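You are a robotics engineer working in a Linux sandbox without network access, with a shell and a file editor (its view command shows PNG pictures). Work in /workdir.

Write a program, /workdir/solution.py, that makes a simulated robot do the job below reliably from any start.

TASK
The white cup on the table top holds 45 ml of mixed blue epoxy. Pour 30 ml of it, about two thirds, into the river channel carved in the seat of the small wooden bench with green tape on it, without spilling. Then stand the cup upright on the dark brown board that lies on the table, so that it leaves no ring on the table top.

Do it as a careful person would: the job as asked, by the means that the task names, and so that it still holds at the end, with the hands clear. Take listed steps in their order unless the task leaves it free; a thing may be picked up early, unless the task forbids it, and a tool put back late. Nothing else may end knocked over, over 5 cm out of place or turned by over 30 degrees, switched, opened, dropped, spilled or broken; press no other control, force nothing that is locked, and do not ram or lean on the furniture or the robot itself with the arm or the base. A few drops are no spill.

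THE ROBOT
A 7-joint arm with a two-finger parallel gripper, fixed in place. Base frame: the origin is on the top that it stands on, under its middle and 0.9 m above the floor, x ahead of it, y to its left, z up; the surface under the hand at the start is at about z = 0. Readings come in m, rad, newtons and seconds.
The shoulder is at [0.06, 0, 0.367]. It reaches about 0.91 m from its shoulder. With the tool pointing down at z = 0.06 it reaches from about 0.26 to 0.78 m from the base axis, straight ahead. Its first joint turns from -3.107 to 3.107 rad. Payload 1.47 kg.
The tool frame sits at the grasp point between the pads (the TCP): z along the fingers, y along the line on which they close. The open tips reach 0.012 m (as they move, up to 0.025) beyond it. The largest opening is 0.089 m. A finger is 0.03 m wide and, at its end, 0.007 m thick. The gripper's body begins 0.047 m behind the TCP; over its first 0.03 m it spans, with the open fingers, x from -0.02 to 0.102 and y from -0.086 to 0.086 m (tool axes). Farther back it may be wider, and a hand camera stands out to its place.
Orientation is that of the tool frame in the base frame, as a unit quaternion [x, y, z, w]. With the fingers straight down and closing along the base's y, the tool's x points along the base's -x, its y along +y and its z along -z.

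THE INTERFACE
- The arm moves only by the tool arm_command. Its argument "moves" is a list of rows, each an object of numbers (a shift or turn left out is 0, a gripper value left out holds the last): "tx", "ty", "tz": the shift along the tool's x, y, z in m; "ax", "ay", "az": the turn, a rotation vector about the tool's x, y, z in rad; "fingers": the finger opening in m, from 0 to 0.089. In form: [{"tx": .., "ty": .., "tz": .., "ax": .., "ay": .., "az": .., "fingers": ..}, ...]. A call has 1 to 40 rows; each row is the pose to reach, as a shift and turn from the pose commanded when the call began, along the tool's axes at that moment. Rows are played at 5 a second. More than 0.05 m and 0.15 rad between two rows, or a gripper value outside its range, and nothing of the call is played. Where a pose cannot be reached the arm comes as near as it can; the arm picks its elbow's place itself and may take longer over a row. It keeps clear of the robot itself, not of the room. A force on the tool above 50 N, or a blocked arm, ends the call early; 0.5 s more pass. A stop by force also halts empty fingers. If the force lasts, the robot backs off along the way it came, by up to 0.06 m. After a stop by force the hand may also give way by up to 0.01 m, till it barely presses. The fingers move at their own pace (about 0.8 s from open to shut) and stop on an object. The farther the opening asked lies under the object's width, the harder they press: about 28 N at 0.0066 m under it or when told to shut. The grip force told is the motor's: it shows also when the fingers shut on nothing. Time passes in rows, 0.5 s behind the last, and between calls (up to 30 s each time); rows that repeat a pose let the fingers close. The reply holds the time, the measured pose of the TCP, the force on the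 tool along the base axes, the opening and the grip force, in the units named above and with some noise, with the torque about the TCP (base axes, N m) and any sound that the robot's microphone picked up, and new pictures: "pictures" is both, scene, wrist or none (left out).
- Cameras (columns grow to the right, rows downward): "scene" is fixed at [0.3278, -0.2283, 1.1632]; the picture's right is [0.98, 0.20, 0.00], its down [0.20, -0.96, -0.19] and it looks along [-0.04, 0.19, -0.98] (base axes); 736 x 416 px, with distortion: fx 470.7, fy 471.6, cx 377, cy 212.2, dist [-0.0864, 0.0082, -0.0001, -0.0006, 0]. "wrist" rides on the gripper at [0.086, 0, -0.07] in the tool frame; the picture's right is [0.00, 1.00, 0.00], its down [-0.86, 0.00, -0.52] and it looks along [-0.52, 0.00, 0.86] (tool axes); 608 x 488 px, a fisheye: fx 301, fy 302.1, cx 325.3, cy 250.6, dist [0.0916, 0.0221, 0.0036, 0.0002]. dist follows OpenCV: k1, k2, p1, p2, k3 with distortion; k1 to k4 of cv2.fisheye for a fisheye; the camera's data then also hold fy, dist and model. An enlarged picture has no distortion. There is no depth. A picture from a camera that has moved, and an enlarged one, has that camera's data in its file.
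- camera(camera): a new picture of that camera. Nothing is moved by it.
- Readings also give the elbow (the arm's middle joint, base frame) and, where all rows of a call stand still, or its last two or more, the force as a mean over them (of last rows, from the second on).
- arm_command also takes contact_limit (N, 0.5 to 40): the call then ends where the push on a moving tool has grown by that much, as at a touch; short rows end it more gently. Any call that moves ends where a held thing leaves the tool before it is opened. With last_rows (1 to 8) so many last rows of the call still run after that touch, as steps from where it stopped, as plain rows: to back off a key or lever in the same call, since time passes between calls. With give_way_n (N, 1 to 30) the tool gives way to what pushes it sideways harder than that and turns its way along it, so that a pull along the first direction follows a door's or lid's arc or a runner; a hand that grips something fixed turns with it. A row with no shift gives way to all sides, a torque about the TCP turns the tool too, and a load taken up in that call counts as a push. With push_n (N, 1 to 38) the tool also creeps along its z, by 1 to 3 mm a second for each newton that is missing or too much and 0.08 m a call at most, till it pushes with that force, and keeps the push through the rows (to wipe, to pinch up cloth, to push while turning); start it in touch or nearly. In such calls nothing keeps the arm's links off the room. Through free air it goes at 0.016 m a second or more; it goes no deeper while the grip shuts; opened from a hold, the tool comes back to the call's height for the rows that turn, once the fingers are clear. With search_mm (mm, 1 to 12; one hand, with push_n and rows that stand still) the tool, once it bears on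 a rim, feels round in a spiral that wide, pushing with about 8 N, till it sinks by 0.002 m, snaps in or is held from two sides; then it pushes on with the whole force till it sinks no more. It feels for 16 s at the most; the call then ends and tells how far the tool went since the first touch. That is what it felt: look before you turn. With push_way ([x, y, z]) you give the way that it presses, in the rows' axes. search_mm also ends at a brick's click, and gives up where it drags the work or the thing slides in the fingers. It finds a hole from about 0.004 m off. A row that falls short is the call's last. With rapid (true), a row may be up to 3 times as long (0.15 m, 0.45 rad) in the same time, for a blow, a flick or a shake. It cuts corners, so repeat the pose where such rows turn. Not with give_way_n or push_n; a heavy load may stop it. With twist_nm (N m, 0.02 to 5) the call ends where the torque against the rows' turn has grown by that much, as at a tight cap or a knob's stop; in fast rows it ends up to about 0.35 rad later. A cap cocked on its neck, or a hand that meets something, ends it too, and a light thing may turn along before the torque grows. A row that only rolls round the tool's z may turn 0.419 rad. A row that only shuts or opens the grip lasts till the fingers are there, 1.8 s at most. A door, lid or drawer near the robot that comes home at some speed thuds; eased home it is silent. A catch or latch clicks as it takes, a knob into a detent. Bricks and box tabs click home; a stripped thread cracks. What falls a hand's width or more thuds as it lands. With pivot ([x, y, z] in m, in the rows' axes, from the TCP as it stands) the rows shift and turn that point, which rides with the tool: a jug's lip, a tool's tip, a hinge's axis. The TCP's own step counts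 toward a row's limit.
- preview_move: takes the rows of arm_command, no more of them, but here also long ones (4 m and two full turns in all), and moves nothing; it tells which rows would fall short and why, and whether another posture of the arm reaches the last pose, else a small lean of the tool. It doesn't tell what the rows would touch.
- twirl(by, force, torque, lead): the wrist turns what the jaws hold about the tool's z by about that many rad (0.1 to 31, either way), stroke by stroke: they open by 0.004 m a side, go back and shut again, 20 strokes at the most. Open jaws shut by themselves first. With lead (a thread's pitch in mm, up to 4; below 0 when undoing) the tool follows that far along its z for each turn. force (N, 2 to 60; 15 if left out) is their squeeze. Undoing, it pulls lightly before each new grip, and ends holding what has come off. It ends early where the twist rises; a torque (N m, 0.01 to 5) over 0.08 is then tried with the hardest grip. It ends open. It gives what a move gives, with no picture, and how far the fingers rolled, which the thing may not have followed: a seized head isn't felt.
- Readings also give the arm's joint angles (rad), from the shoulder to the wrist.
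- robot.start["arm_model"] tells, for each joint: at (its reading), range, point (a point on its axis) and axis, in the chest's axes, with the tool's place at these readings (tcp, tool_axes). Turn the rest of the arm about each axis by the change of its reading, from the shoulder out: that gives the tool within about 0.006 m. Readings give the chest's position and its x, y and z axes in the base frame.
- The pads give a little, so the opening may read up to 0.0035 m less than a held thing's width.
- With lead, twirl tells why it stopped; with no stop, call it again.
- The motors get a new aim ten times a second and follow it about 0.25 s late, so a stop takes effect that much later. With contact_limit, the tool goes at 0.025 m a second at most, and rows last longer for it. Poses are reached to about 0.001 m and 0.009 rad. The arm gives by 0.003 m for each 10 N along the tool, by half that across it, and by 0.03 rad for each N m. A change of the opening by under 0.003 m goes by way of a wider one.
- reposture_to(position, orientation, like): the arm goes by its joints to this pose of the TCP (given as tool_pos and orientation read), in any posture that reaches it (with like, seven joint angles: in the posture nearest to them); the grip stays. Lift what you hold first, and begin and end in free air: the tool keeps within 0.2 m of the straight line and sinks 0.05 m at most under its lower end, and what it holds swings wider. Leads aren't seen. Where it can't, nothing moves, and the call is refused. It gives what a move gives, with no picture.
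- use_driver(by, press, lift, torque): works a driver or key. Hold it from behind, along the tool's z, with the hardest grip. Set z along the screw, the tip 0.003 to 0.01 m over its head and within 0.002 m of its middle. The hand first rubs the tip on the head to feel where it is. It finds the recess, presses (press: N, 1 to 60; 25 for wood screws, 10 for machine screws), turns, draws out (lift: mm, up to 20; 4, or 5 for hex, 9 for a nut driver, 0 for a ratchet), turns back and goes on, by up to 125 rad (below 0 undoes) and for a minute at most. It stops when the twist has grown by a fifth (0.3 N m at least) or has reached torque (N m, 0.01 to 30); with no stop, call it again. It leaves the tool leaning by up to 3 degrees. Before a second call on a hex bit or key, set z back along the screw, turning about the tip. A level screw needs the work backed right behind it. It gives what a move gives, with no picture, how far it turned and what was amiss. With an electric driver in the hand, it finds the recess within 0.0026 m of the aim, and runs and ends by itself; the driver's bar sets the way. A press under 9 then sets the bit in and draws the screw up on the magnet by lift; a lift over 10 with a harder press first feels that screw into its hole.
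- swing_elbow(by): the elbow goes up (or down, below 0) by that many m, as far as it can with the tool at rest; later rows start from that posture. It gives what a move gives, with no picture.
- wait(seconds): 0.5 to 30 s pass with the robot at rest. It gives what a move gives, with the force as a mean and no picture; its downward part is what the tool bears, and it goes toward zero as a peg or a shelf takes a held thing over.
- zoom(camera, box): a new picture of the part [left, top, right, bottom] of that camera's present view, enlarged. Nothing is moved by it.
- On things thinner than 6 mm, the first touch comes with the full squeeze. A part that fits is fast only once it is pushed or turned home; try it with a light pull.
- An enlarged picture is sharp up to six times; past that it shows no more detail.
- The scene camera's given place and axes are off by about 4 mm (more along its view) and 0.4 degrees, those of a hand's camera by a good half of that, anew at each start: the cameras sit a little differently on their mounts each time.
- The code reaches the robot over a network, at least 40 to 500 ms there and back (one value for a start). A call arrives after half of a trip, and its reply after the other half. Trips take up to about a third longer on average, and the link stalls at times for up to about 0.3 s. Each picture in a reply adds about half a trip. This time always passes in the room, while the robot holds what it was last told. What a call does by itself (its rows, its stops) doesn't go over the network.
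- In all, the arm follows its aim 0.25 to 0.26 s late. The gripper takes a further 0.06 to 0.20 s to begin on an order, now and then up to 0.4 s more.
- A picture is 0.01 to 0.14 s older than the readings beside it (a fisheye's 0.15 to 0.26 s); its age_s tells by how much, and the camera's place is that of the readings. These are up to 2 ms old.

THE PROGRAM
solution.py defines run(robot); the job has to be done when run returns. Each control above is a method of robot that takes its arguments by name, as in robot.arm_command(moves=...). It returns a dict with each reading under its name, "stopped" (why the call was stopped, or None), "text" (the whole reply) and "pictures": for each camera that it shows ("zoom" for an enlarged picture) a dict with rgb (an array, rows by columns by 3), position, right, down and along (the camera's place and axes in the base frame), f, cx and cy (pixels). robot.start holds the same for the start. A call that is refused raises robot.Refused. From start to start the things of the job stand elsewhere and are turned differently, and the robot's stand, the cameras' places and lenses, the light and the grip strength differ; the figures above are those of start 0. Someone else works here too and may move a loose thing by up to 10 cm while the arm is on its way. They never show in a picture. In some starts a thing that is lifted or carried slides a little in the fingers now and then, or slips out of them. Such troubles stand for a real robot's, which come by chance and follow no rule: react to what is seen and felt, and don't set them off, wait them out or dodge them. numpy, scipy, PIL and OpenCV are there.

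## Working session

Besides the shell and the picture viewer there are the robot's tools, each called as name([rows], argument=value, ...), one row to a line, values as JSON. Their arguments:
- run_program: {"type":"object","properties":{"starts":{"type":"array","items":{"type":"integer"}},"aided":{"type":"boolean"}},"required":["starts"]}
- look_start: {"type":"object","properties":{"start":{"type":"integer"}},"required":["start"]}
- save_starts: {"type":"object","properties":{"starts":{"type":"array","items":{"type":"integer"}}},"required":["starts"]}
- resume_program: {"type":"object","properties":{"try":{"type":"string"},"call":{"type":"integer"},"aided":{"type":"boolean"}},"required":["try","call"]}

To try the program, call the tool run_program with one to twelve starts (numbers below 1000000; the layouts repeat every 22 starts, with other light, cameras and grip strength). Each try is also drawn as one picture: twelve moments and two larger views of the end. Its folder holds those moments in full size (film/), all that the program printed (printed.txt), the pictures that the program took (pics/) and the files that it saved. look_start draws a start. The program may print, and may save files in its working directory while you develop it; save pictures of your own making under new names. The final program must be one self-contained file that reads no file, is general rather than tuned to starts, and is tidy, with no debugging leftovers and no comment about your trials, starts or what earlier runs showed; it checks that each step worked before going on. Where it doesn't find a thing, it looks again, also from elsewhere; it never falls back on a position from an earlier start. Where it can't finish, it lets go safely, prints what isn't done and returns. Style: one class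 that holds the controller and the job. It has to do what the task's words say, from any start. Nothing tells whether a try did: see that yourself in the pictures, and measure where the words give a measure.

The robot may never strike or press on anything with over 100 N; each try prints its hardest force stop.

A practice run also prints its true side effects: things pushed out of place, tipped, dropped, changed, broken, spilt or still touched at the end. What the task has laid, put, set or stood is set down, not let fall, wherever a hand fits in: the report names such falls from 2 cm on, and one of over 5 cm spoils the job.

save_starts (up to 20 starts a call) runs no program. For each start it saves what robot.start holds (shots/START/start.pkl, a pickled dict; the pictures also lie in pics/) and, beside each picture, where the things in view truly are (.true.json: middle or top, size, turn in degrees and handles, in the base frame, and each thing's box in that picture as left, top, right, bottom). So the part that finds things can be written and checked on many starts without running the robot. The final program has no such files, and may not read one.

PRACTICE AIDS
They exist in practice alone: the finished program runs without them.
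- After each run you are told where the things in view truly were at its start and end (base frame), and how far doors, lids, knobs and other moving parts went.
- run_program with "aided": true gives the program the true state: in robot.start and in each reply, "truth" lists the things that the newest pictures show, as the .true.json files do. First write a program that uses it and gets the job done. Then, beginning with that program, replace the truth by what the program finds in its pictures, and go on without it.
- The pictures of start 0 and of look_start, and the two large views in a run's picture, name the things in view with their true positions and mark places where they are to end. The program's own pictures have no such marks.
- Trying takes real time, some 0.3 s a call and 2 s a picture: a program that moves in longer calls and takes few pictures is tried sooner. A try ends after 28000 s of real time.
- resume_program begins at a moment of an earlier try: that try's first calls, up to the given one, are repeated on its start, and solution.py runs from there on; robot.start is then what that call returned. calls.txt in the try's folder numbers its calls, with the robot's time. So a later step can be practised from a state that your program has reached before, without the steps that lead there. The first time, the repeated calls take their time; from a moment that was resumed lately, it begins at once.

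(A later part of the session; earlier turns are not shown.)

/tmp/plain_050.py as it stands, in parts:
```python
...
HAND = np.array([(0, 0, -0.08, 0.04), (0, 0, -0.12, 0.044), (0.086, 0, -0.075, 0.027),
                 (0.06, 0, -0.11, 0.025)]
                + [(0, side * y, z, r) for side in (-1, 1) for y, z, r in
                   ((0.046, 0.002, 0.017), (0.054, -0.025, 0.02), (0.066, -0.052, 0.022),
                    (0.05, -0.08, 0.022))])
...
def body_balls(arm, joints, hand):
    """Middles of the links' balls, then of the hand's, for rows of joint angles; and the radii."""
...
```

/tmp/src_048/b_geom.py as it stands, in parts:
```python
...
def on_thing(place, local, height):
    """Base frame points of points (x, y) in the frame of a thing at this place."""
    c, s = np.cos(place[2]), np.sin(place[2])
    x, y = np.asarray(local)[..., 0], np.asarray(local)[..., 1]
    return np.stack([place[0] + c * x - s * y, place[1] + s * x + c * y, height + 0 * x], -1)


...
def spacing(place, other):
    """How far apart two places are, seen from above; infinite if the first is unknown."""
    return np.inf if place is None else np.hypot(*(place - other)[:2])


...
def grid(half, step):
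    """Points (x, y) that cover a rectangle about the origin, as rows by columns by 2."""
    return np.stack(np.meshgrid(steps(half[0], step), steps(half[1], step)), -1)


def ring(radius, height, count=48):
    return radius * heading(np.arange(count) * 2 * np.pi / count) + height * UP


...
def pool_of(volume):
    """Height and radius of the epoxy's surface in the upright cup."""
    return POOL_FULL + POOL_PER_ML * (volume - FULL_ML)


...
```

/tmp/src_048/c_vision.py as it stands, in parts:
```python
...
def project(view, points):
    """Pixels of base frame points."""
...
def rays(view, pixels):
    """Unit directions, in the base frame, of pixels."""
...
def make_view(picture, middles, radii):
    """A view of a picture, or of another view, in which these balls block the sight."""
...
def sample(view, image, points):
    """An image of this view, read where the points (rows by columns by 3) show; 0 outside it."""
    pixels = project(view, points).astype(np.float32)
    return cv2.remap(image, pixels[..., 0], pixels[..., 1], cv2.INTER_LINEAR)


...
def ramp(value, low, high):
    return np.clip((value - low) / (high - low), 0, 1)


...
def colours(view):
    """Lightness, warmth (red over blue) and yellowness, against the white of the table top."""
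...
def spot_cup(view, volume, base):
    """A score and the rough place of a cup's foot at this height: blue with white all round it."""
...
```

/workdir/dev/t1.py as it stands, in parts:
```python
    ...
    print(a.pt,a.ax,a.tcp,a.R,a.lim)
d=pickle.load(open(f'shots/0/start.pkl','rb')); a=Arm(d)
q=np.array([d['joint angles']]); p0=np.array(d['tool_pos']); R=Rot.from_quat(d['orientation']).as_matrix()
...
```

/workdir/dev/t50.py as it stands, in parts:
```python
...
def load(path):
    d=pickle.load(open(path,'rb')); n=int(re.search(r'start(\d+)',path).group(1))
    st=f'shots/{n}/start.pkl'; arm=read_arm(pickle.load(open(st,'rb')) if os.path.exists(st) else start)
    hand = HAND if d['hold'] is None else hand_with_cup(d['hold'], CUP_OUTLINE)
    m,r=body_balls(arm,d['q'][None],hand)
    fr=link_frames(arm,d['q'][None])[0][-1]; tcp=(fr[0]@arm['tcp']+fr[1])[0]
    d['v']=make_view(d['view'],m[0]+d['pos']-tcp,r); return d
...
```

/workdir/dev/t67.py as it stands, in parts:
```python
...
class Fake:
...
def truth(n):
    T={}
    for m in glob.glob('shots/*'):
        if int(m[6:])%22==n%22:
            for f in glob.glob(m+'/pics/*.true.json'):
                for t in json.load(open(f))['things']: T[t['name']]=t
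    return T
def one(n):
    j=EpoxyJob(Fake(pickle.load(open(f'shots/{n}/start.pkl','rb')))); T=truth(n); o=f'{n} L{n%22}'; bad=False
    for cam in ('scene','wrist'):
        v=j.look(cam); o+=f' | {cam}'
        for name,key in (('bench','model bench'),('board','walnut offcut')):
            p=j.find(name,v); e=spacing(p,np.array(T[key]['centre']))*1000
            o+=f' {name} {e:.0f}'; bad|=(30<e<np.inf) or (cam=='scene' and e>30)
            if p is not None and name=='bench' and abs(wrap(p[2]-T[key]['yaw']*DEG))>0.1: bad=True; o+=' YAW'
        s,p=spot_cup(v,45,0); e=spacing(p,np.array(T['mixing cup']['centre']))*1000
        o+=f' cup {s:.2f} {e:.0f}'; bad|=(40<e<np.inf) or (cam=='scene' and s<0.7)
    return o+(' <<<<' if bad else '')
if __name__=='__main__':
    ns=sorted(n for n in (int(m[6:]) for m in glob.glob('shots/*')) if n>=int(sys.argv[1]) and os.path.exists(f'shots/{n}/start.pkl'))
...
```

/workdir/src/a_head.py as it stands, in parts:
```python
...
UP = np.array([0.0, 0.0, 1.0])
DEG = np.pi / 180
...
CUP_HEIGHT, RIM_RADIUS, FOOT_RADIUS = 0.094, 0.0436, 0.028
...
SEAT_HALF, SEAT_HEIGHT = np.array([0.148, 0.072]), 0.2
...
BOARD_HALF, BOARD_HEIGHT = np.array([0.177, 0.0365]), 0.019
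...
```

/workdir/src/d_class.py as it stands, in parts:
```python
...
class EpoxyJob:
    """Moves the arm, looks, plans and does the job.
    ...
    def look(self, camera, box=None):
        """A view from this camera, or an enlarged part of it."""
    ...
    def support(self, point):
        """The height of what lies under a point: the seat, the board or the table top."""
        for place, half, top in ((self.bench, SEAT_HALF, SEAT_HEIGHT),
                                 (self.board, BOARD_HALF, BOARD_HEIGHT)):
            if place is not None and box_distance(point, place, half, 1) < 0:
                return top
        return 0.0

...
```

View /workdir/out/cupmiss.png

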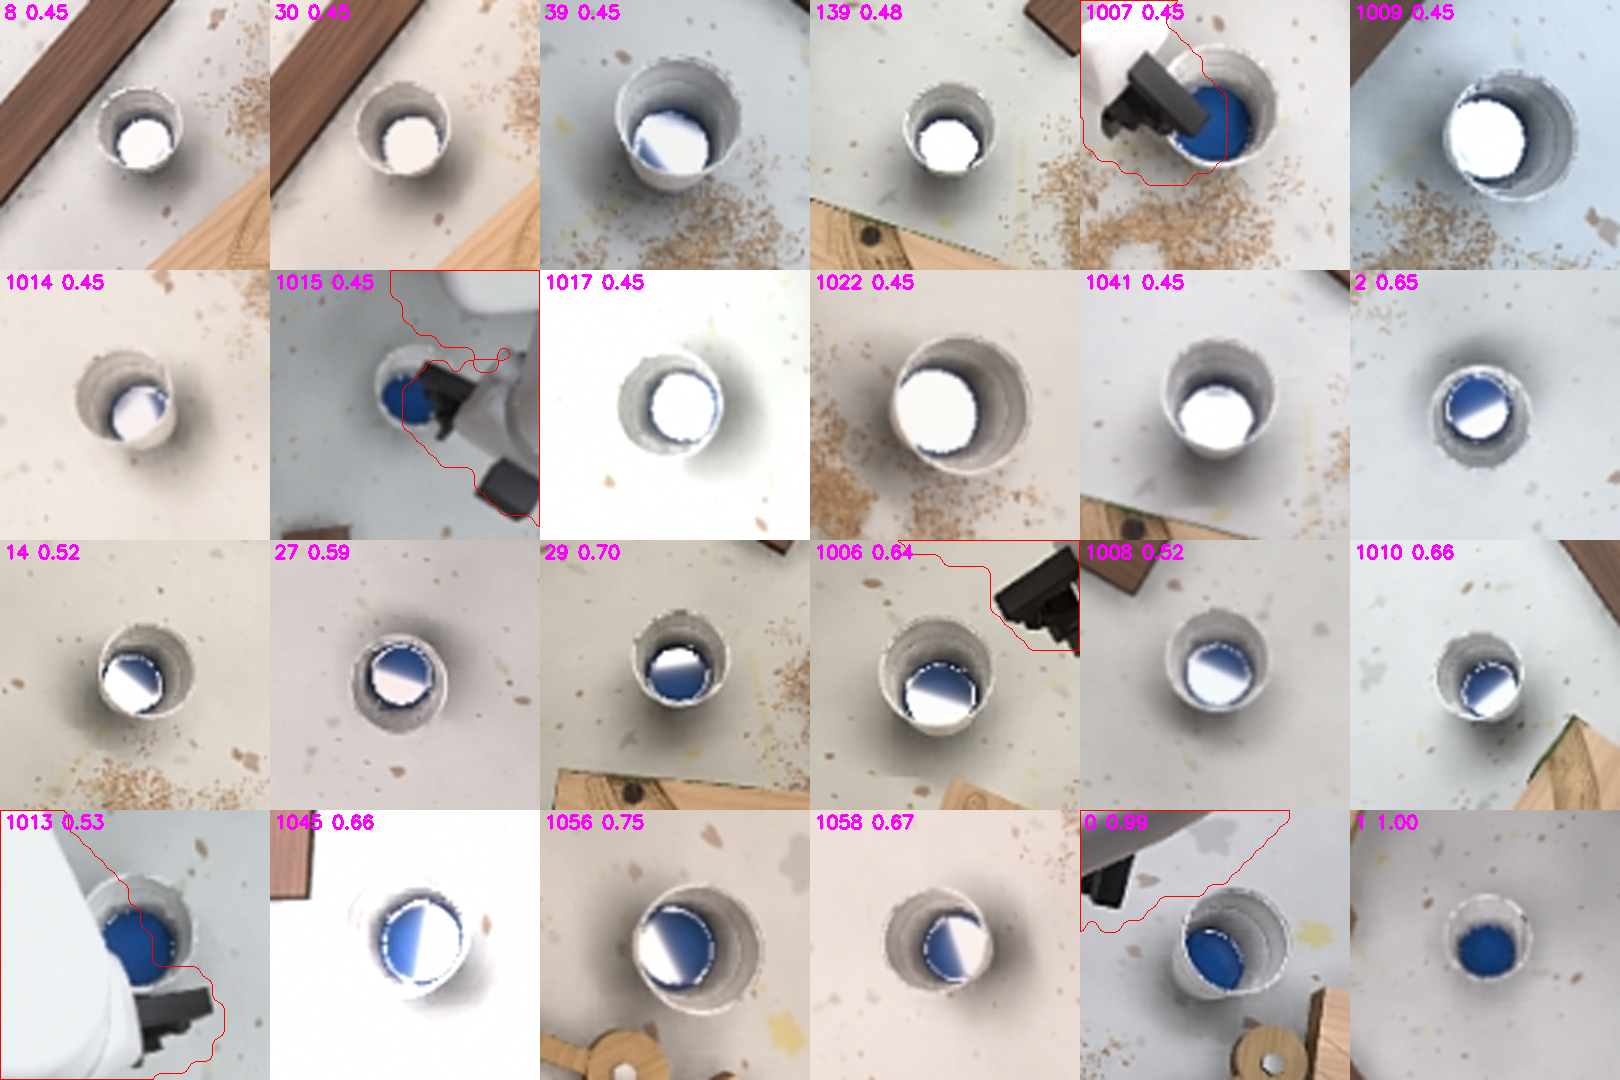

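```bash
cd /workdir; cat > dev/t69.py <<'E'
import sys; sys.path.insert(0,'dev'); sys.path.insert(0,'.')
from t67 import *
np.set_printoptions(precision=2,suppress=True,linewidth=200)
for n in (8,30,39,139,1009,1014,1017,1022,1041,27,1008,1056,1):
    j=EpoxyJob(Fake(pickle.load(open(f'shots/{n}/start.pkl','rb')))); T=truth(n); v=j.look('scene')
    c=np.array(T['mixing cup']['centre'])*(1,1,0)
    light,warm,_=colours(v); level,r=pool_of(45)
    sh=on_thing((0,0,0),grid((.02,.02),.001),0).reshape(-1,1,3)
    pool=np.vstack([ring(k*r,level,16) for k in (.3,.6,.85)])
    s=sample(v,light,c+sh+pool).mean(1)-sample(v,light,c+sh+ring(r*1.03,level)).mean(1)*2
    f=c+sh[s.argmax(),0]
    prof=np.array([f+ring(k*r,level) for k in (.3,.6,.8,.9,.95,1,1.05,1.1,1.2,1.4)])
    print(n,'max',light.max().round(2),'p99.95',np.percentile(light,99.95).round(2),'mm/px',round(1000*v['position'][2]/v['f'],1))
    print('  light',np.median(sample(v,light,prof),1),' p85',np.percentile(sample(v,light,prof),85,axis=1)); print('  warm ',np.median(sample(v,warm,prof),1))
E
export OMP_NUM_THREADS=1 OPENBLAS_NUM_THREADS=1; python dev/t69.py
```

```text
8 max 0.18 p99.95 0.16 mm/px 3.2
  light [ 0.18  0.18  0.11 -0.1  -0.26 -0.41 -0.55 -0.62 -0.59 -0.36]  p85 [ 0.18  0.18  0.14 -0.02 -0.11 -0.23 -0.27 -0.27 -0.23 -0.13]
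  warm  [-0.02 -0.03 -0.04 -0.06 -0.06 -0.06 -0.06 -0.05 -0.03  0.  ]
30 max 0.15 p99.95 0.14 mm/px 2.9
  light [ 0.13  0.14  0.06 -0.16 -0.3  -0.43 -0.53 -0.59 -0.58 -0.38]  p85 [ 0.14  0.14  0.12 -0.   -0.12 -0.19 -0.23 -0.29 -0.26 -0.16]
  warm  [-0.03 -0.04 -0.06 -0.07 -0.07 -0.07 -0.05 -0.04 -0.02  0.  ]
39 max 0.22 p99.95 0.21 mm/px 2.2
  light [ 0.22  0.19 -0.01 -0.2  -0.41 -0.57 -0.71 -0.76 -0.67 -0.51]  p85 [ 0.22  0.22  0.19 -0.03 -0.15 -0.29 -0.33 -0.36 -0.3  -0.09]
  warm  [ 0.04  0.01  0.02 -0.04 -0.07 -0.09 -0.08 -0.06 -0.01  0.  ]
139 max 0.27 p99.95 0.27 mm/px 2.9
  light [ 0.27  0.27  0.18 -0.08 -0.25 -0.45 -0.61 -0.7  -0.63 -0.35]  p85 [ 0.27  0.27  0.23  0.05 -0.11 -0.2  -0.26 -0.29 -0.23 -0.06]
  warm  [-0.05 -0.05 -0.06 -0.09 -0.1  -0.1  -0.1  -0.09 -0.05 -0.03]
1009 max 0.26 p99.95 0.26 mm/px 2.2
  light [ 0.26  0.26  0.24 -0.02 -0.23 -0.53 -0.6  -0.58 -0.54 -0.36]  p85 [ 0.26  0.26  0.26  0.16 -0.02 -0.17 -0.3  -0.32 -0.24 -0.17]
  warm  [ 0.12  0.12  0.11  0.04 -0.05 -0.12 -0.14 -0.1  -0.03 -0.01]
1014 max 0.11 p99.95 0.08 mm/px 2.7
  light [ 0.09 -0.01 -0.09 -0.2  -0.34 -0.39 -0.36 -0.44 -0.53 -0.35]  p85 [ 0.09  0.08 -0.02 -0.1  -0.12 -0.17 -0.21 -0.25 -0.25 -0.16]
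  warm  [-0.06 -0.09 -0.11 -0.11 -0.11 -0.1  -0.07 -0.05 -0.01  0.01]
1017 max 0.18 p99.95 0.18 mm/px 2.6
  light [ 0.18  0.18  0.15 -0.01 -0.14 -0.21 -0.23 -0.19 -0.12 -0.09]  p85 [0.18 0.18 0.17 0.09 0.01 0.01 0.02 0.02 0.07 0.07]
  warm  [-0.05 -0.05 -0.06 -0.12 -0.15 -0.15 -0.12 -0.09 -0.05 -0.02]
1022 max 0.18 p99.95 0.17 mm/px 2.1
  light [ 0.17  0.17  0.15 -0.07 -0.34 -0.53 -0.56 -0.63 -0.57 -0.41]  p85 [ 0.17  0.17  0.16  0.05 -0.09 -0.25 -0.32 -0.31 -0.24 -0.17]
  warm  [-0.07 -0.07 -0.08 -0.12 -0.13 -0.14 -0.09 -0.05 -0.    0.02]
1041 max 0.23 p99.95 0.23 mm/px 2.4
  light [ 0.23  0.23  0.16 -0.16 -0.34 -0.46 -0.56 -0.63 -0.63 -0.4 ]  p85 [ 0.23  0.23  0.21  0.08 -0.02 -0.15 -0.21 -0.25 -0.21 -0.11]
  warm  [-0.02 -0.02 -0.03 -0.06 -0.09 -0.1  -0.09 -0.07 -0.04 -0.02]
27 max 0.27 p99.95 0.24 mm/px 2.9
  light [-0.   -0.02 -0.04 -0.42 -0.4  -0.53 -0.54 -0.4  -0.19 -0.18]  p85 [ 0.26  0.26  0.07 -0.25 -0.27 -0.27 -0.23 -0.15 -0.03 -0.04]
  warm  [-0.19 -0.17 -0.16 -0.22 -0.23 -0.21 -0.14 -0.1  -0.04 -0.01]
1008 max 0.33 p99.95 0.32 mm/px 2.6
  light [ 0.31  0.09 -0.23 -0.31 -0.38 -0.43 -0.4  -0.37 -0.39 -0.32]  p85 [ 0.31  0.3   0.12  0.02  0.   -0.03 -0.08 -0.05 -0.11 -0.09]
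  warm  [-0.07 -0.12 -0.11 -0.11 -0.1  -0.08 -0.06 -0.04 -0.02 -0.02]
1056 max 0.3 p99.95 0.3 mm/px 2.3
  light [ 0.29 -0.18 -0.56 -0.58 -0.57 -0.52 -0.48 -0.42 -0.37 -0.27]  p85 [ 0.3   0.21 -0.19 -0.37 -0.38 -0.4  -0.32 -0.23 -0.25 -0.18]
  warm  [-0.11 -0.16 -0.25 -0.17 -0.11 -0.07 -0.03 -0.02 -0.    0.  ]
1 max 0.31 p99.95 0.31 mm/px 3.2
  light [-0.14 -0.11 -0.1  -0.08 -0.07 -0.06 -0.05 -0.04 -0.04 -0.01]  p85 [-0.09 -0.09 -0.04 -0.02 -0.01 -0.    0.01  0.02  0.03  0.05]
  warm  [-0.14 -0.06 -0.03 -0.03 -0.03 -0.03 -0.03 -0.03 -0.03 -0.02]
```

```bash
cd /workdir; cat > dev/t70.py <<'E'
import sys; sys.path.insert(0,'dev'); sys.path.insert(0,'.')
from t67 import *
import time
def spots(view, volume, base):
    light, warm, _ = colours(view)
    level, radius = pool_of(volume)
    dim = np.percentile(light, 99.97) - light
    epoxy = np.float32(np.maximum(ramp(-warm, 0.25, 0.6), 1 - ramp(dim, 0.05, 0.2)) * view["clear"])
    dark = np.float32(ramp(dim, 0.15, 0.4))
    white = np.float32(ramp(light, -1.1, -0.7) * (1 - ramp(abs(warm), 0.15, 0.3)))
    _, _, stats, middles = cv2.connectedComponentsWithStats(np.uint8(epoxy > 0.6))
    pool = np.vstack([ring(r * radius, level, 16) for r in (0.3, 0.55, 0.75)])
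    edge = ring(1.08 * radius, level)
    wall = np.vstack([ring(radius + 0.008, level), ring(0.037, 0.08), ring(0.042, 0.09)])
    shifts = on_thing((0, 0, 0), grid((0.03, 0.03), 0.002), 0).reshape(-1, 1, 3)
    out=[]
    for way in rays(view, middles)[1:][stats[1:, cv2.CC_STAT_AREA] > 25]:
        middle = view["position"] + way * (base + level - view["position"][2]) / min(way[2], -1e-3)
        if np.hypot(*middle[:2]) > 1.1 or middle[0] < -0.2:
            continue
        feet = middle - level * UP + shifts
        to_eye = view["position"] - middle
        def op(p):
            at_rim = p + to_eye * (CUP_HEIGHT - level) / to_eye[2]
            return p[np.hypot(at_rim[:, 0], at_rim[:, 1]) < RIM_RADIUS]
        open_pool = op(pool)
        if len(open_pool) < 12:
            continue
        on_pool = wall + to_eye * (level - wall[:, 2:]) / to_eye[2]
        open_wall = wall[np.hypot(on_pool[:, 0], on_pool[:, 1]) > radius + 0.004]
        w = sample(view, white, feet + open_wall).mean(1)
        p = sample(view, epoxy, feet + open_pool).mean(1)
        e = sample(view, dark, feet + op(edge)).mean(1)
        score = np.sqrt(p) * ramp(w, 0.6, 1) * ramp(e, 0.4, 0.8)
        k=score.argmax()
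        out.append((score[k], feet[k, 0], p[k], w[k], e[k], len(open_pool)))
    return out
def one(n):
    j=EpoxyJob(Fake(pickle.load(open(f'shots/{n}/start.pkl','rb')))); T=truth(n); R=[]
    c=np.array(T['mixing cup']['centre'])
    j.bench=np.r_[T['model bench']['centre'][:2],T['model bench']['yaw']*DEG]; j.board=np.r_[T['walnut offcut']['centre'][:2],T['walnut offcut']['yaw']*DEG]
    for cam in ('scene','wrist'):
        v=j.look(cam); t=time.time()
        o=[s for b in (0,BOARD_HEIGHT,SEAT_HEIGHT) for s in spots(v,45,b) if abs(s[1][2]-j.support(s[1]))<.001]
        z=(0,c*np.nan,0,0,0,0)
        R.append((n,cam,max([s for s in o if spacing(s[1],c)<.05],key=score_of,default=z),max([s for s in o if spacing(s[1],c)>=.05],key=score_of,default=z),c,time.time()-t))
    return R
if __name__=='__main__':
    ns=sorted(int(m[6:]) for m in glob.glob('shots/*'))
    with Pool(2) as p: R=sum(p.map(one,ns),[])
    pickle.dump(R,open('/tmp/t70.pkl','wb'))
    f=lambda s,c: f'{s[0]:.2f} p{s[2]:.2f} w{s[3]:.2f} e{s[4]:.2f} n{s[5]} d{spacing(s[1],c)*1000:.0f}'
    print('time',max(r[5] for r in R))
    print('TRUE weak'); [print(' ',r[0],r[1],f(r[2],r[4])) for r in sorted(R,key=lambda r:r[2][0]) if (r[1]=='scene' or r[2][0]>0) and r[2][0]<.85]
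    print('FALSE strong'); [print(' ',r[0],r[1],f(r[3],r[4]),r[3][1].round(2)) for r in sorted(R,key=lambda r:-r[3][0])[:24]]
    tiles=[]
    for r in sorted(R,key=lambda r:-r[3][0])[:24]:
        v=EpoxyJob(Fake(pickle.load(open(f'shots/{r[0]}/start.pkl','rb')))).look(r[1]); x,y=project(v,r[3][1]+.02*UP).astype(int)+200
        t=cv2.resize(np.pad(v['rgb'],((200,200),(200,200),(0,0)))[y-45:y+45,x-45:x+45],(225,225),interpolation=cv2.INTER_CUBIC).copy()
        cv2.putText(t,f'{r[0]} {r[1]} {r[3][0]:.2f}',(4,18),0,0.6,(255,0,255),2); tiles.append(t)
    cv2.imwrite('out/cupfalse.png',np.vstack([np.hstack(tiles[i:i+6]) for i in range(0,24,6)])[...,::-1])
E
export OMP_NUM_THREADS=1 OPENBLAS_NUM_THREADS=1; python dev/t70.py
```

```text
time 1.6244428157806396
TRUE weak
  1017 scene 0.00 p0.68 w1.00 e0.27 n48 d20
  1018 scene 0.00 p0.00 w0.00 e0.00 n0 dnan
  1045 scene 0.00 p0.00 w0.00 e0.00 n0 dnan
  38 wrist 0.01 p0.28 w0.64 e0.51 n47 d32
  16 wrist 0.03 p0.08 w0.71 e0.56 n48 d44
  1015 scene 0.18 p0.29 w0.74 e0.85 n48 d39
  1007 scene 0.43 p0.37 w0.88 e0.98 n48 d17
  1013 scene 0.58 p0.36 w0.99 e0.89 n48 d14
  1050 wrist 0.74 p0.87 w0.92 e0.81 n48 d7
  29 scene 0.83 p0.74 w0.99 e1.00 n48 d8
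FALSE strong
  1033 wrist 0.73 p0.63 w0.97 e0.98 n18 d380 [ 0.22 -0.09  0.  ]
  1032 wrist 0.62 p0.43 w0.98 e1.00 n38 d528 [ 0.35 -0.09  0.  ]
  1054 wrist 0.62 p0.50 w0.95 e0.99 n24 d551 [ 0.33 -0.09 -0.  ]
  1017 scene 0.61 p0.44 w1.00 e0.77 n16 d665 [-0.07 -0.35 -0.  ]
  20 wrist 0.56 p0.36 w0.97 e1.00 n38 d540 [ 0.34 -0.09  0.  ]
  1016 wrist 0.56 p0.69 w0.87 e0.90 n14 d460 [ 0.22 -0.1   0.  ]
  1049 wrist 0.56 p0.38 w0.96 e1.00 n36 d158 [ 0.34 -0.14  0.  ]
  29 scene 0.55 p0.77 w0.85 e1.00 n13 d944 [-0.15 -0.57 -0.  ]
  1027 wrist 0.55 p0.31 w1.00 e1.00 n48 d174 [ 0.34 -0.12  0.  ]
  1043 wrist 0.55 p0.39 w0.95 e1.00 n39 d295 [ 0.29 -0.09  0.  ]
  26 wrist 0.54 p0.39 w0.95 e1.00 n34 d452 [ 0.23 -0.09  0.  ]
  27 wrist 0.53 p0.29 w0.99 e1.00 n39 d438 [ 0.24 -0.08  0.  ]
  139 scene 0.51 p0.46 w0.90 e1.00 n18 d845 [ 0.02 -0.54 -0.  ]
  1045 scene 0.50 p0.49 w0.88 e0.88 n21 d575 [ 0.22 -0.09 -0.  ]
  1005 wrist 0.48 p0.33 w0.93 e0.90 n21 d146 [ 0.35 -0.14 -0.  ]
  31 wrist 0.46 p0.24 w0.98 e1.00 n48 d308 [ 0.28 -0.07 -0.  ]
  6 wrist 0.44 p0.33 w0.91 e1.00 n22 d208 [0.27 0.01 0.  ]
  1053 wrist 0.41 p0.26 w0.93 e0.79 n39 d87 [ 0.46 -0.07  0.  ]
  26 scene 0.39 p0.44 w0.83 e0.84 n17 d446 [ 0.24 -0.1  -0.  ]
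  1012 wrist 0.37 p0.31 w0.87 e0.93 n13 d234 [ 0.66 -0.11  0.  ]
  39 wrist 0.37 p0.33 w0.86 e0.80 n12 d204 [0.55 0.38 0.  ]
  28 wrist 0.36 p0.31 w0.86 e0.81 n18 d173 [0.31 0.07 0.  ]
  1009 wrist 0.35 p0.24 w0.88 e0.80 n12 d206 [ 0.66 -0.1   0.  ]
  1041 scene 0.34 p0.34 w0.83 e1.00 n18 d851 [ 0.01 -0.54 -0.  ]
```

View /workdir/out/cupfalse.png

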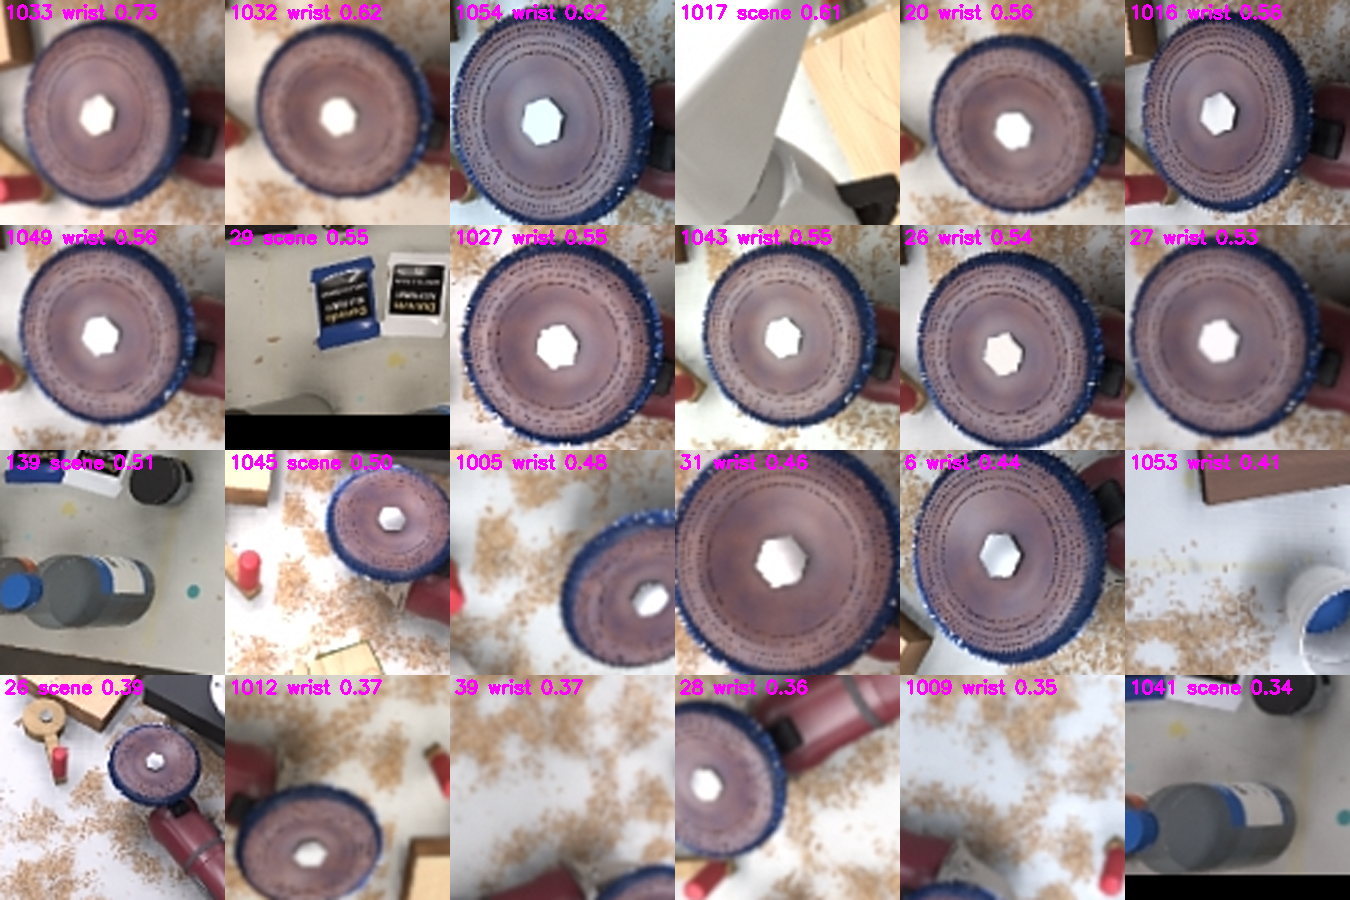

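```bash
cd /workdir; ls runs | tail -20; ls runs/050* | head -30; d=$(ls -d runs/050*/* | head -1); ls $d $d/pics | head -80; head -30 $d/calls.txt; cat dev/h1.py; df -h . | tail -1
```

```text
049_start104
049_start113
049_start116
049_start134
049_start28
049_start3
049_start36
049_start38
050_start136
050_start137
050_start138
050_start139
050_start140
050_start141
050_start142
050_start143
050_start144
050_start145
050_start146
050_start147
runs/050_start136:
calls.txt
film
film.png
pics
printed.txt
solution.py

runs/050_start137:
calls.txt
film
film.png
pics
printed.txt
solution.py

runs/050_start138:
calls.txt
film
film.png
pics
printed.txt
solution.py

runs/050_start139:
calls.txt
film
film.png
pics
printed.txt
runs/050_start136/calls.txt


# ---- development hooks
import pickle, time, traceback
SAY = open('say.txt', 'w') if __name__ != 'solution' or __import__('os').getcwd() != '/workdir' else None


class Spy:
    loud = True

    def __init__(self, robot):
        self.robot, self.start, self.Refused, self.truth, self.n, self.t = robot, robot.start, robot.Refused, {}, 0, 0
        self.log, self.gap, self.name = open('log.txt', 'w'), 1, 'start'
        self.note(robot.start)

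    def note(self, r):
        for t in r.get('truth') or []:
            self.truth[t['name']] = t
        self.t = r.get('time_s', self.t)
        for l in r.get('text', '').split('\n'):
            if 'heard' in l: print('   !!', self.n, l)
        if 'finger_gap' in r:
            if self.log: self.log.write(f"{self.n} {self.t} {self.name} gap {r['finger_gap']} f {r['grip_force']} pos {r['tool_pos']} F {r['ft_force']} {[(t['centre'], t['tilt']) for t in r.get('truth') or [] if 'cup' in t['name']]}\n"); self.log.flush()
            if self.loud and 0.05 < r['finger_gap'] < self.gap - 0.00055 < 0.08 and self.name != 'grip': print('   !! slide', self.n, self.t, self.gap, r['finger_gap'], r['grip_force'])
            self.gap = r['finger_gap']
        if self.loud and r.get('stopped') and 'as much as was asked' not in r['stopped']: print('   !! stopped', self.n, r['stopped'][:60])

    def __getattr__(self, name):
        def call(**k):
            self.n += 1; self.name = 'grip' if 'fingers' in k.get('moves', [{}])[0] else name
            r = getattr(self.robot, name)(**k)
            self.note(r)
            return r
        return call


def _err(j):
    T = j.robot.truth; o = ''
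    def e(p, t, per):
        d = rotate(about_z(-t[2]), np.r_[(p - t)[:2], 0]) * 1000
        return f"{d[0]:.1f} {d[1]:.1f} {wrap(per * (p[2] - t[2])) / per / DEG:.1f}"
    if 'mixing cup' in T:
        t = T['mixing cup']
        if j.hold is not None:
            f, a = j.cup_pose(); o += f" held {np.round((f + a[:, 2] * .047 - t['centre']) * 1000, 1)} tilt {np.degrees(np.arccos(min(a[2, 2], 1))):.1f}/{t['tilt']}"
        elif j.cup is not None:
            o += f" cup {np.round((j.cup + UP * .047 - t['centre']) * 1000, 1)}"
    if 'model bench' in T and j.bench is not None:
        t = T['model bench']; o += ' bench ' + e(j.bench, np.r_[t['centre'][:2], t['yaw'] * DEG], 1)
    if 'walnut offcut' in T and j.board is not None:
        t = T['walnut offcut']; o += ' board ' + e(j.board, np.r_[t['centre'][:2], (t['yaw'] + 90) * DEG], 2)
    return o


POOLS = []; _fit_pool = fit_pool
def fit_pool(*a):
    r = _fit_pool(*a); POOLS.append((round(float(r[0]), 1), int(r[1]))); return r


class Dev(EpoxyJob):
    def say(self, what):
        print(f"[{self.robot.n:3d} {self.robot.t:6.1f}] {what} | gap {self.reply['finger_gap']} f {self.reply['grip_force']} |{_err(self)}", file=SAY, flush=True)

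    def look(self, camera, box=None):
        v = super().look(camera, box)
        pickle.dump({'view': {k: x for k, x in v.items() if k not in ('log', 'clear')}, 'pos': self.position, 'R': self.orientation, 'q': self.joints,
                     'hold': self.hold, 'bench': self.bench, 'board': self.board, 'cup': self.cup, 'volume': self.volume, 'truth': dict(self.robot.truth), 'force': self.reply['grip_force'], 'camera': camera, 'box': box},
                    open(f'v{self.robot.n:03d}.pkl', 'wb'))
        return v

    def look_round(self, *n):
        super().look_round(*n); self.say(f'look_round {n} lost {self.lost} cam {self.wrist_fit[0]:.2f} {np.round(self.wrist_fit[1] * 1000, 1)}')

    def go_above_cup(self):
        p = super().go_above_cup()
        self.say(f"above total {p['total']:.2f} cost {p['cost']:.2f} pitch {p['pitch'] / DEG:.0f} facing {p['facing'] / DEG:.0f} dq {np.round(self.joints - p['above'], 2)}"); return p

    def centre_cup(self):
        old = self.cup; self.cup = c = super().centre_cup(); self.say('centre_cup'); self.cup = old; return c

    def gauge_cup(self):
        try:
            r = super().gauge_cup()
        except RuntimeError:
            print('   !! unclear', self.robot.n); self.say('unclear'); raise
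        self.say(f"gauge hold {np.round(self.hold[0] * 1000, 1)} up {np.round(self.hold[1][2], 3)}"); return r

    def grip(self, opening):
        g = self.reply['finger_gap'], self.reply['grip_force']
        super().grip(opening); self.say(f'grip {opening:.4f}')
        if opening < SHUT: print('   !! tighten', self.robot.n, g, f'{opening:.4f}', self.reply['finger_gap'], self.reply['grip_force'])

    def recheck(self, name, view):
        n = self.robot.n; old = getattr(self, name)
        super().recheck(name, view); self.say(f"recheck {name} {'wrist' if n == self.robot.n else 'hidden' if old is getattr(self, name) else 'scene'}")

    def measure_content(self):
        v = self.volume
        super().measure_content(); self.say(f'VOLUME {v:.1f} -> {self.volume:.1f}')
        print(f'   volume law {v:.1f} -> {self.volume:.1f} reading {POOLS[-1:]}'); POOLS.clear()

    def go_over_bench(self):
        o = super().go_over_bench()
        self.say(f"over cost {o['cost']:.2f} share {o['share']} side {(o['way'] - o['facing']) / DEG:.0f} dq {np.round(self.joints - o['upright'], 2)}"); return o

    def tilt(self, option, start, end, swing):
        super().tilt(option, start, end, swing)
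        if swing < 0.01: self.say(f'tilt {end / DEG:.1f}')

    def set_down(self, spot):
        self.say(f'set_down {np.round(spot, 4)}'); super().set_down(spot); self.say('down')

    def right_cup(self):
        print('   at', [f'{f.name}:{f.lineno}' for f in traceback.extract_tb(__import__('sys').exc_info()[2])]); super().right_cup(); self.say('recovered')


def run(robot):
    j = Dev(Spy(robot)); j.run(); j.say('end')
/dev/vda        252G  9.7G   72G  12% /ls: cannot access 'runs/050_start136/calls.txt/pics': Not a directory
head: cannot open 'runs/050_start136/calls.txt/calls.txt' for reading: Not a directory
```

```bash
cd /workdir; cat > dev/t71.py <<'E'
# collect recorded empty-hand views with a known cup
import sys,glob,pickle,os; sys.path.insert(0,'.')
from solution import *
out=[]
for f in sorted(glob.glob('runs/0[2-4]*/v*.pkl')):
    try: d=pickle.load(open(f,'rb'))
    except Exception: continue
    if d.get('hold',1) is None and d.get('box',1) is None and 'mixing cup' in d['truth'] and 'q' in d:
        out.append((f,d['camera'],round(float(d['pos'][2]),2),round(d['volume']),d['truth']['mixing cup']['tilt']))
pickle.dump(out,open('/tmp/t71.pkl','wb'))
import collections
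print(len(out),len({o[0].split('/')[1].split('start')[1] for o in out}))
print(collections.Counter((o[1],round(o[2],1),o[3]>40) for o in out))
print(collections.Counter(o[0][5:8] for o in out))
E
python dev/t71.py; head -20 runs/050_start136/calls.txt; ls runs/050_start136/pics | head -20; cat runs/050_start136/pics/*wrist.json | head -c 900
```

```text
927 41
Counter({('wrist', 0.2, False): 180, ('scene', 0.5, True): 95, ('wrist', 0.5, True): 95, ('scene', 0.4, True): 90, ('wrist', 0.4, True): 90, ('wrist', 0.2, True): 86, ('wrist', 0.3, True): 73, ('scene', 0.3, True): 71, ('wrist', 0.1, True): 37, ('wrist', 0.1, False): 27, ('wrist', 0.3, False): 24, ('scene', 0.4, False): 20, ('wrist', 0.4, False): 20, ('scene', 0.3, False): 19})
Counter({'020': 137, '028': 102, '034': 96, '049': 79, '033': 77, '046': 68, '022': 60, '045': 44, '024': 42, '025': 42, '023': 35, '044': 32, '026': 30, '038': 26, '037': 24, '027': 21, '021': 12})
1 0.1 s camera
2 0.5 s camera
3 10.7 s reposture_to
4 10.9 s camera
5 11.2 s camera
6 16.1 s arm_command
7 16.3 s camera
8 16.9 s zoom
9 24.9 s arm_command
10 25.0 s camera
11 26.8 s arm_command
12 28.6 s arm_command
13 29.8 s wait
14 31.9 s arm_command
15 34.8 s arm_command
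16 35.0 s camera
17 35.4 s camera
18 35.7 s camera
19 41.6 s arm_command
20 41.8 s camera
000_scene.json
000_scene.png
000_wrist.json
000_wrist.png
001_scene.json
001_scene.png
002_wrist.json
002_wrist.png
005_scene.json
005_scene.png
006_wrist.json
006_wrist.png
009_wrist.json
009_wrist.png
010_zoom.json
010_zoom.png
013_wrist.json
013_wrist.png
020_wrist.json
020_wrist.png
{"position": [0.1989, -0.3459, 0.6084], "right": [-0.0005, 1.0, -0.0008], "down": [0.8552, 0.0009, 0.5183], "along": [0.5183, -0.0003, -0.8552], "f": 301.0, "cx": 325.3, "cy": 250.6, "fy": 302.1, "dist": [0.0916, 0.0221, 0.0036, 0.0002], "model": "fisheye", "age_s": 0.226}{"position": [0.199, -0.3459, 0.6084], "right": [-0.0006, 1.0, -0.0008], "down": [0.8552, 0.001, 0.5182], "along": [0.5182, -0.0003, -0.8552], "f": 301.0, "cx": 325.3, "cy": 250.6, "fy": 302.1, "dist": [0.0916, 0.0221, 0.0036, 0.0002], "model": "fisheye", "age_s": 0.222}{"position": [0.6469, -0.0913, 0.4567], "right": [0.9688, -0.2478, 0.0005], "down": [-0.1817, -0.7116, -0.6787], "along": [0.1685, 0.6574, -0.7344], "f": 301.0, "cx": 325.3, "cy": 250.6, "fy": 302.1, "dist": [0.0916, 0.0221, 0.0036, 0.0002], "model": "fisheye", "age_s": 0.214}{"position": [0.6485, -0.0889, 0.2874], "right": [0.9687, -0.2481, 0.0001], "do
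```

```bash
cd /workdir; cp src/c_vision.py /tmp/c_vision_050.py; cat > dev/t72.py <<'E'
import sys; sys.path.insert(0,'dev'); sys.path.insert(0,'.')
from t67 import *
import time, importlib.util
sp=importlib.util.spec_from_file_location('old','/tmp/plain_050.py'); OLD=importlib.util.module_from_spec(sp); sp.loader.exec_module(OLD)
def blobs(mask):
    _, _, stats, middles = cv2.connectedComponentsWithStats(np.uint8(mask))
    return middles[1:][stats[1:, cv2.CC_STAT_AREA] > 25]
def spots(view, volume, base):
    light, warm, _ = colours(view)
    level, radius = pool_of(volume)
    dim = np.percentile(light, 99.97) - light
    blue, glare = view["clear"] * (ramp(-warm, 0.25, 0.6), 1 - ramp(dim, 0.05, 0.2))
    white = ramp(light, -1.1, -0.7) * (1 - ramp(abs(warm), 0.15, 0.3))
    epoxy, dark, white = np.float32([np.maximum(blue, glare), ramp(dim, 0.08, 0.25), white])
    pool = np.vstack([ring(r * radius, level, 16) for r in (0.3, 0.55, 0.75)])
    edge = ring(1.08 * radius, level)
    wall = np.vstack([ring(radius + 0.008, level), ring(0.037, 0.08), ring(0.042, 0.09)])
    shifts = on_thing((0, 0, 0), grid((0.03, 0.03), 0.002), 0).reshape(-1, 1, 3)
    out=[]
    for pixel in (*blobs(blue > 0.5), *blobs(glare > 0.9)):
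        way = rays(view, pixel)
        middle = view["position"] + way * (base + level - view["position"][2]) / min(way[2], -1e-3)
        if np.hypot(*middle[:2]) > 1.1 or middle[0] < -0.2:
            continue
        feet = middle - level * UP + shifts
        to_eye = view["position"] - middle
        def op(p):
            at_rim = p + to_eye * (CUP_HEIGHT - level) / to_eye[2]
            return p[np.hypot(at_rim[:, 0], at_rim[:, 1]) < RIM_RADIUS]
        open_pool = op(pool)
        if len(open_pool) < 12:
            continue
        on_pool = wall + to_eye * (level - wall[:, 2:]) / to_eye[2]
        open_wall = wall[np.hypot(on_pool[:, 0], on_pool[:, 1]) > radius + 0.004]
        w = sample(view, white, feet + open_wall).mean(1)
        p = sample(view, epoxy, feet + open_pool).mean(1)
        e = sample(view, dark, feet + op(edge)).mean(1)
        score = ramp(p, 0, 0.85) * ramp(w, 0.6, 1) * ramp(e, 0.3, 0.7) * ramp(len(open_pool), 0, 24)
        k=score.argmax()
        out.append((score[k], feet[k, 0], p[k], w[k], e[k], len(open_pool)))
    return out
def load(item):
    if isinstance(item[0],int):
        n,cam=item; j=EpoxyJob(Fake(pickle.load(open(f'shots/{n}/start.pkl','rb')))); return j,j.look(cam),truth(n)
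    d=pickle.load(open(item[0],'rb')); j=EpoxyJob(Fake(pickle.load(open('shots/0/start.pkl','rb'))))
    m,r=body_balls(j.arm,d['q'][None],HAND); j.volume=d['volume']
    return j,make_view(d['view'],m[0],r),{**truth(int(item[0].split('/')[1].split('start')[1].split('_')[0])),**d['truth']}
def one(item):
    j,v,T=load(item); c=np.array(T['mixing cup']['centre'])
    j.bench=np.r_[T['model bench']['centre'][:2],T['model bench']['yaw']*DEG]; j.board=np.r_[T['walnut offcut']['centre'][:2],(T['walnut offcut']['yaw']+90)*DEG]
    t=time.time()
    o=[s for b in (0,BOARD_HEIGHT,SEAT_HEIGHT) for s in spots(v,j.volume,b) if abs(s[1][2]-j.support(s[1]))<.001]; t=time.time()-t
    old=[s for b in (0,BOARD_HEIGHT) for s in [OLD.spot_cup(v,j.volume,b)] if s[1] is not None and abs(s[1][2]-j.support(s[1]))<.001 and spacing(s[1],c)<.05]
    z=(0,c*np.nan,0,0,0,0)
    return (item,item[1],max([s for s in o if spacing(s[1],c)<.05],key=score_of,default=z),max([s for s in o if spacing(s[1],c)>=.05],key=score_of,default=z),c,t,max([s[0] for s in old],default=0))
def sheet(name,R,k):
    tiles=[]
    for r in R[:24]:
        v=load(r[0])[1]; x,y=project(v,(r[3][1] if k==3 else r[4]-.02*UP)+.02*UP).astype(int).clip(-60,[v['rgb'].shape[1]+60,v['rgb'].shape[0]+60])+300; h=int(np.clip(.1*v['f']/v['position'][2],45,200))
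        t=cv2.resize(np.pad(np.uint8(v['rgb']*(.6+.4*v['clear'][...,None]*1+(1-v['clear'][...,None])*(.4,0,0))),((300,300),(300,300),(0,0)))[y-h:y+h,x-h:x+h],(225,225),interpolation=cv2.INTER_CUBIC).copy()
        cv2.putText(t,f"{str(r[0][0]).replace('runs/','').replace('start','').replace('.pkl','')} {r[k][0]:.2f}",(4,18),0,0.55,(255,0,255),2); tiles.append(t)
    while len(tiles)%6: tiles.append(0*tiles[0])
    cv2.imwrite(name,np.vstack([np.hstack(tiles[i:i+6]) for i in range(0,len(tiles),6)])[...,::-1])
if __name__=='__main__':
    items=[(n,c) for n in sorted(int(m[6:]) for m in glob.glob('shots/*')) for c in ('scene','wrist')]
    items+=[o for o in pickle.load(open('/tmp/t71.pkl','rb')) if o[2]<.42 and o[4]<3]
    with Pool(2) as p: R=p.map(one,items,4)
    pickle.dump(R,open('/tmp/t72.pkl','wb'))
    f=lambda s,c: f'{s[0]:.2f} p{s[2]:.2f} w{s[3]:.2f} e{s[4]:.2f} n{s[5]} d{spacing(s[1],c)*1000:.0f}'
    print('time',np.percentile([r[5] for r in R],(50,90,100)),len(R),'found old',sum(r[6]>0 for r in R),'new',[sum(r[2][0]>t for r in R) for t in (.5,.6,.7,.8)])
    W=[r for r in sorted(R,key=lambda r:r[2][0]) if (r[1]=='scene' and isinstance(r[0][0],int) or r[6]>0) and r[2][0]<.7]
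    print('TRUE weak'); [print(' ',*r[0][:4],f(r[2],r[4]),f'old {r[6]:.2f}') for r in W[:60]]
    F=sorted(R,key=lambda r:-r[3][0])[:24]
    print('FALSE strong'); [print(' ',*r[0][:4],f(r[3],r[4]),r[3][1].round(2),f'true {r[2][0]:.2f}') for r in F]
    sheet('out/cupfalse.png',F,3); sheet('out/cupweak.png',W[::max(1,len(W)//24)],2)
E
export OMP_NUM_THREADS=1 OPENBLAS_NUM_THREADS=1; time python dev/t72.py
```

```text
time [0.3285085  0.49778819 1.45669293] 826 found old 713 new [np.int64(729), np.int64(715), np.int64(700), np.int64(674)]
TRUE weak
  31 wrist 0.00 p0.00 w0.00 e0.00 n0 dnan old 0.89
  1015 scene 0.14 p0.43 w0.71 e1.00 n48 d15 old 0.00
  1007 scene 0.31 p0.39 w0.87 e0.98 n48 d20 old 0.00
  runs/026_start0/v004.pkl scene 0.35 45 0.35 p0.32 w0.97 e1.00 n38 d8 old 0.50
  1013 scene 0.41 p0.36 w0.99 e0.93 n48 d14 old 0.53
  runs/028_start14/v218.pkl scene 0.36 16 0.43 p0.78 w0.88 e1.00 n16 d2 old 0.58
  runs/049_start134/v093.pkl scene 0.35 15 0.49 p0.51 w0.93 e1.00 n48 d4 old 0.61
  runs/049_start134/v096.pkl scene 0.35 15 0.51 p0.51 w0.94 e1.00 n48 d4 old 0.61
  runs/049_start3/v004.pkl scene 0.36 45 0.52 p0.49 w0.96 e1.00 n48 d10 old 0.60
  runs/046_start19/v005.pkl wrist 0.36 45 0.52 p0.49 w0.96 e1.00 n48 d13 old 0.62
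  runs/033_start3/v004.pkl scene 0.36 45 0.52 p0.50 w0.96 e1.00 n48 d9 old 0.61
  1049 wrist 0.53 p0.85 w0.99 e1.00 n13 d10 old 0.92
  runs/045_start2/v004.pkl scene 0.35 45 0.54 p0.50 w0.97 e0.99 n48 d2 old 0.58
  runs/046_start2/v004.pkl scene 0.35 45 0.54 p0.50 w0.97 e0.99 n48 d2 old 0.58
  runs/045_start2/v005.pkl wrist 0.35 45 0.54 p0.48 w0.98 e1.00 n48 d20 old 0.64
  runs/034_start39/v004.pkl scene 0.35 45 0.54 p0.47 w0.99 e1.00 n44 d5 old 0.62
  4 wrist 0.54 p0.87 w1.00 e1.00 n13 d6 old 0.95
  8 wrist 0.54 p0.98 w1.00 e1.00 n13 d7 old 0.95
  runs/038_start102/v070.pkl wrist 0.17 15 0.56 p0.48 w1.00 e1.00 n48 d3 old 0.56
  runs/028_start14/v215.pkl scene 0.36 16 0.60 p0.84 w0.96 e1.00 n16 d3 old 0.79
  runs/022_start3/v004.pkl scene 0.36 45 0.60 p0.60 w0.94 e1.00 n48 d8 old 0.64
  runs/046_start19/v010.pkl wrist 0.36 45 0.61 p0.58 w0.96 e1.00 n48 d14 old 0.68
  runs/045_start5/v010.pkl wrist 0.35 45 0.61 p0.52 w1.00 e1.00 n48 d8 old 0.67
  1035 wrist 0.62 p0.90 w1.00 e0.97 n15 d9 old 0.99
  runs/026_start20/v004.pkl scene 0.35 45 0.65 p0.68 w0.92 e1.00 n48 d6 old 0.66
  runs/046_start2/v005.pkl wrist 0.35 45 0.65 p0.56 w1.00 e1.00 n48 d15 old 0.70
  runs/025_start8/v004.pkl scene 0.35 45 0.66 p0.61 w0.97 e1.00 n48 d4 old 0.60
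  runs/024_start8/v004.pkl scene 0.36 45 0.66 p0.61 w0.97 e1.00 n48 d4 old 0.58
  runs/020_start20/v004.pkl scene 0.36 45 0.67 p0.70 w0.93 e1.00 n48 d7 old 0.66
  runs/028_start8/v004.pkl scene 0.35 45 0.67 p0.63 w0.96 e1.00 n48 d4 old 0.59
  runs/020_start6/v091.pkl wrist 0.13 13 0.69 p0.73 w0.92 e1.00 n35 d13 old 0.65
  runs/020_start6/v089.pkl wrist 0.13 13 0.69 p0.79 w0.89 e1.00 n35 d11 old 0.64
FALSE strong
  runs/020_start0/v004.pkl scene 0.35 45 0.98 p0.87 w1.00 e0.69 n36 d463 [ 0.2   0.27 -0.  ] true 0.00
  runs/026_start0/v004.pkl scene 0.35 45 0.97 p0.82 w1.00 e0.70 n38 d452 [ 0.2   0.24 -0.  ] true 0.35
  runs/049_start134/v093.pkl scene 0.35 15 0.91 p0.79 w1.00 e0.69 n35 d349 [ 0.46 -0.44 -0.  ] true 0.49
  runs/034_start28/v004.pkl scene 0.35 45 0.87 p0.79 w0.97 e0.71 n42 d377 [ 0.63 -0.32 -0.  ] true 1.00
  runs/049_start28/v004.pkl scene 0.35 45 0.87 p0.79 w0.97 e0.71 n42 d377 [ 0.63 -0.32 -0.  ] true 1.00
  runs/046_start13/v012.pkl scene 0.35 45 0.85 p0.77 w0.98 e0.70 n36 d522 [ 0.43 -0.37  0.  ] true 1.00
  runs/028_start16/v004.pkl scene 0.35 45 0.85 p0.75 w0.99 e0.74 n44 d429 [-0.19  0.24 -0.  ] true 1.00
  1018 scene 0.70 p0.76 w0.91 e0.70 n27 d551 [ 0.04 -0.3  -0.  ] true 1.00
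  runs/034_start30/v004.pkl scene 0.36 45 0.66 p0.69 w0.93 e0.74 n29 d256 [ 0.51 -0.45 -0.  ] true 0.61
  1045 scene 0.63 p0.79 w1.00 e0.57 n40 d447 [ 0.47  0.   -0.  ] true 1.00
  runs/028_start17/v025.pkl scene 0.35 45 0.61 p0.84 w0.86 e0.69 n31 d429 [ 0.11  0.63 -0.  ] true 1.00
  1047 scene 0.61 p0.79 w0.86 e0.70 n36 d466 [ 0.67  0.37 -0.  ] true 1.00
  runs/028_start17/v011.pkl scene 0.36 45 0.61 p0.83 w0.85 e0.70 n31 d430 [ 0.11  0.63 -0.  ] true 1.00
  runs/028_start17/v004.pkl scene 0.35 45 0.61 p0.83 w0.85 e0.69 n31 d430 [ 0.11  0.63 -0.  ] true 1.00
  runs/028_start17/v008.pkl scene 0.36 45 0.60 p0.83 w0.85 e0.69 n31 d430 [ 0.11  0.63 -0.  ] true 1.00
  runs/028_start17/v018.pkl scene 0.36 45 0.60 p0.84 w0.85 e0.68 n31 d429 [ 0.11  0.63 -0.  ] true 1.00
  runs/028_start17/v015.pkl scene 0.36 45 0.60 p0.84 w0.85 e0.68 n31 d430 [ 0.11  0.63 -0.  ] true 1.00
  runs/028_start17/v022.pkl scene 0.36 45 0.60 p0.82 w0.85 e0.70 n31 d430 [ 0.11  0.63 -0.  ] true 1.00
  runs/044_start102/v004.pkl scene 0.36 45 0.59 p0.68 w0.93 e0.66 n43 d576 [ 0.    0.37 -0.  ] true 1.00
  runs/038_start102/v004.pkl scene 0.35 45 0.59 p0.69 w0.93 e0.66 n43 d576 [ 0.    0.37 -0.  ] true 1.00
  runs/022_start3/v005.pkl wrist 0.36 45 0.59 p0.77 w1.00 e0.56 n46 d224 [ 0.42  0.28 -0.  ] true 1.00
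  runs/037_start104/v004.pkl scene 0.35 45 0.54 p0.70 w0.88 e0.68 n35 d350 [ 0.05  0.58 -0.  ] true 1.00
  36 wrist 0.54 p0.82 w0.84 e0.70 n22 d148 [ 0.6  -0.04 -0.  ] true 1.00
  runs/044_start104/v004.pkl scene 0.36 45 0.53 p0.70 w0.88 e0.68 n34 d349 [ 0.05  0.58 -0.  ] true 1.00
real	3m48.464s
user	6m46.463s
sys	0m40.787s
```

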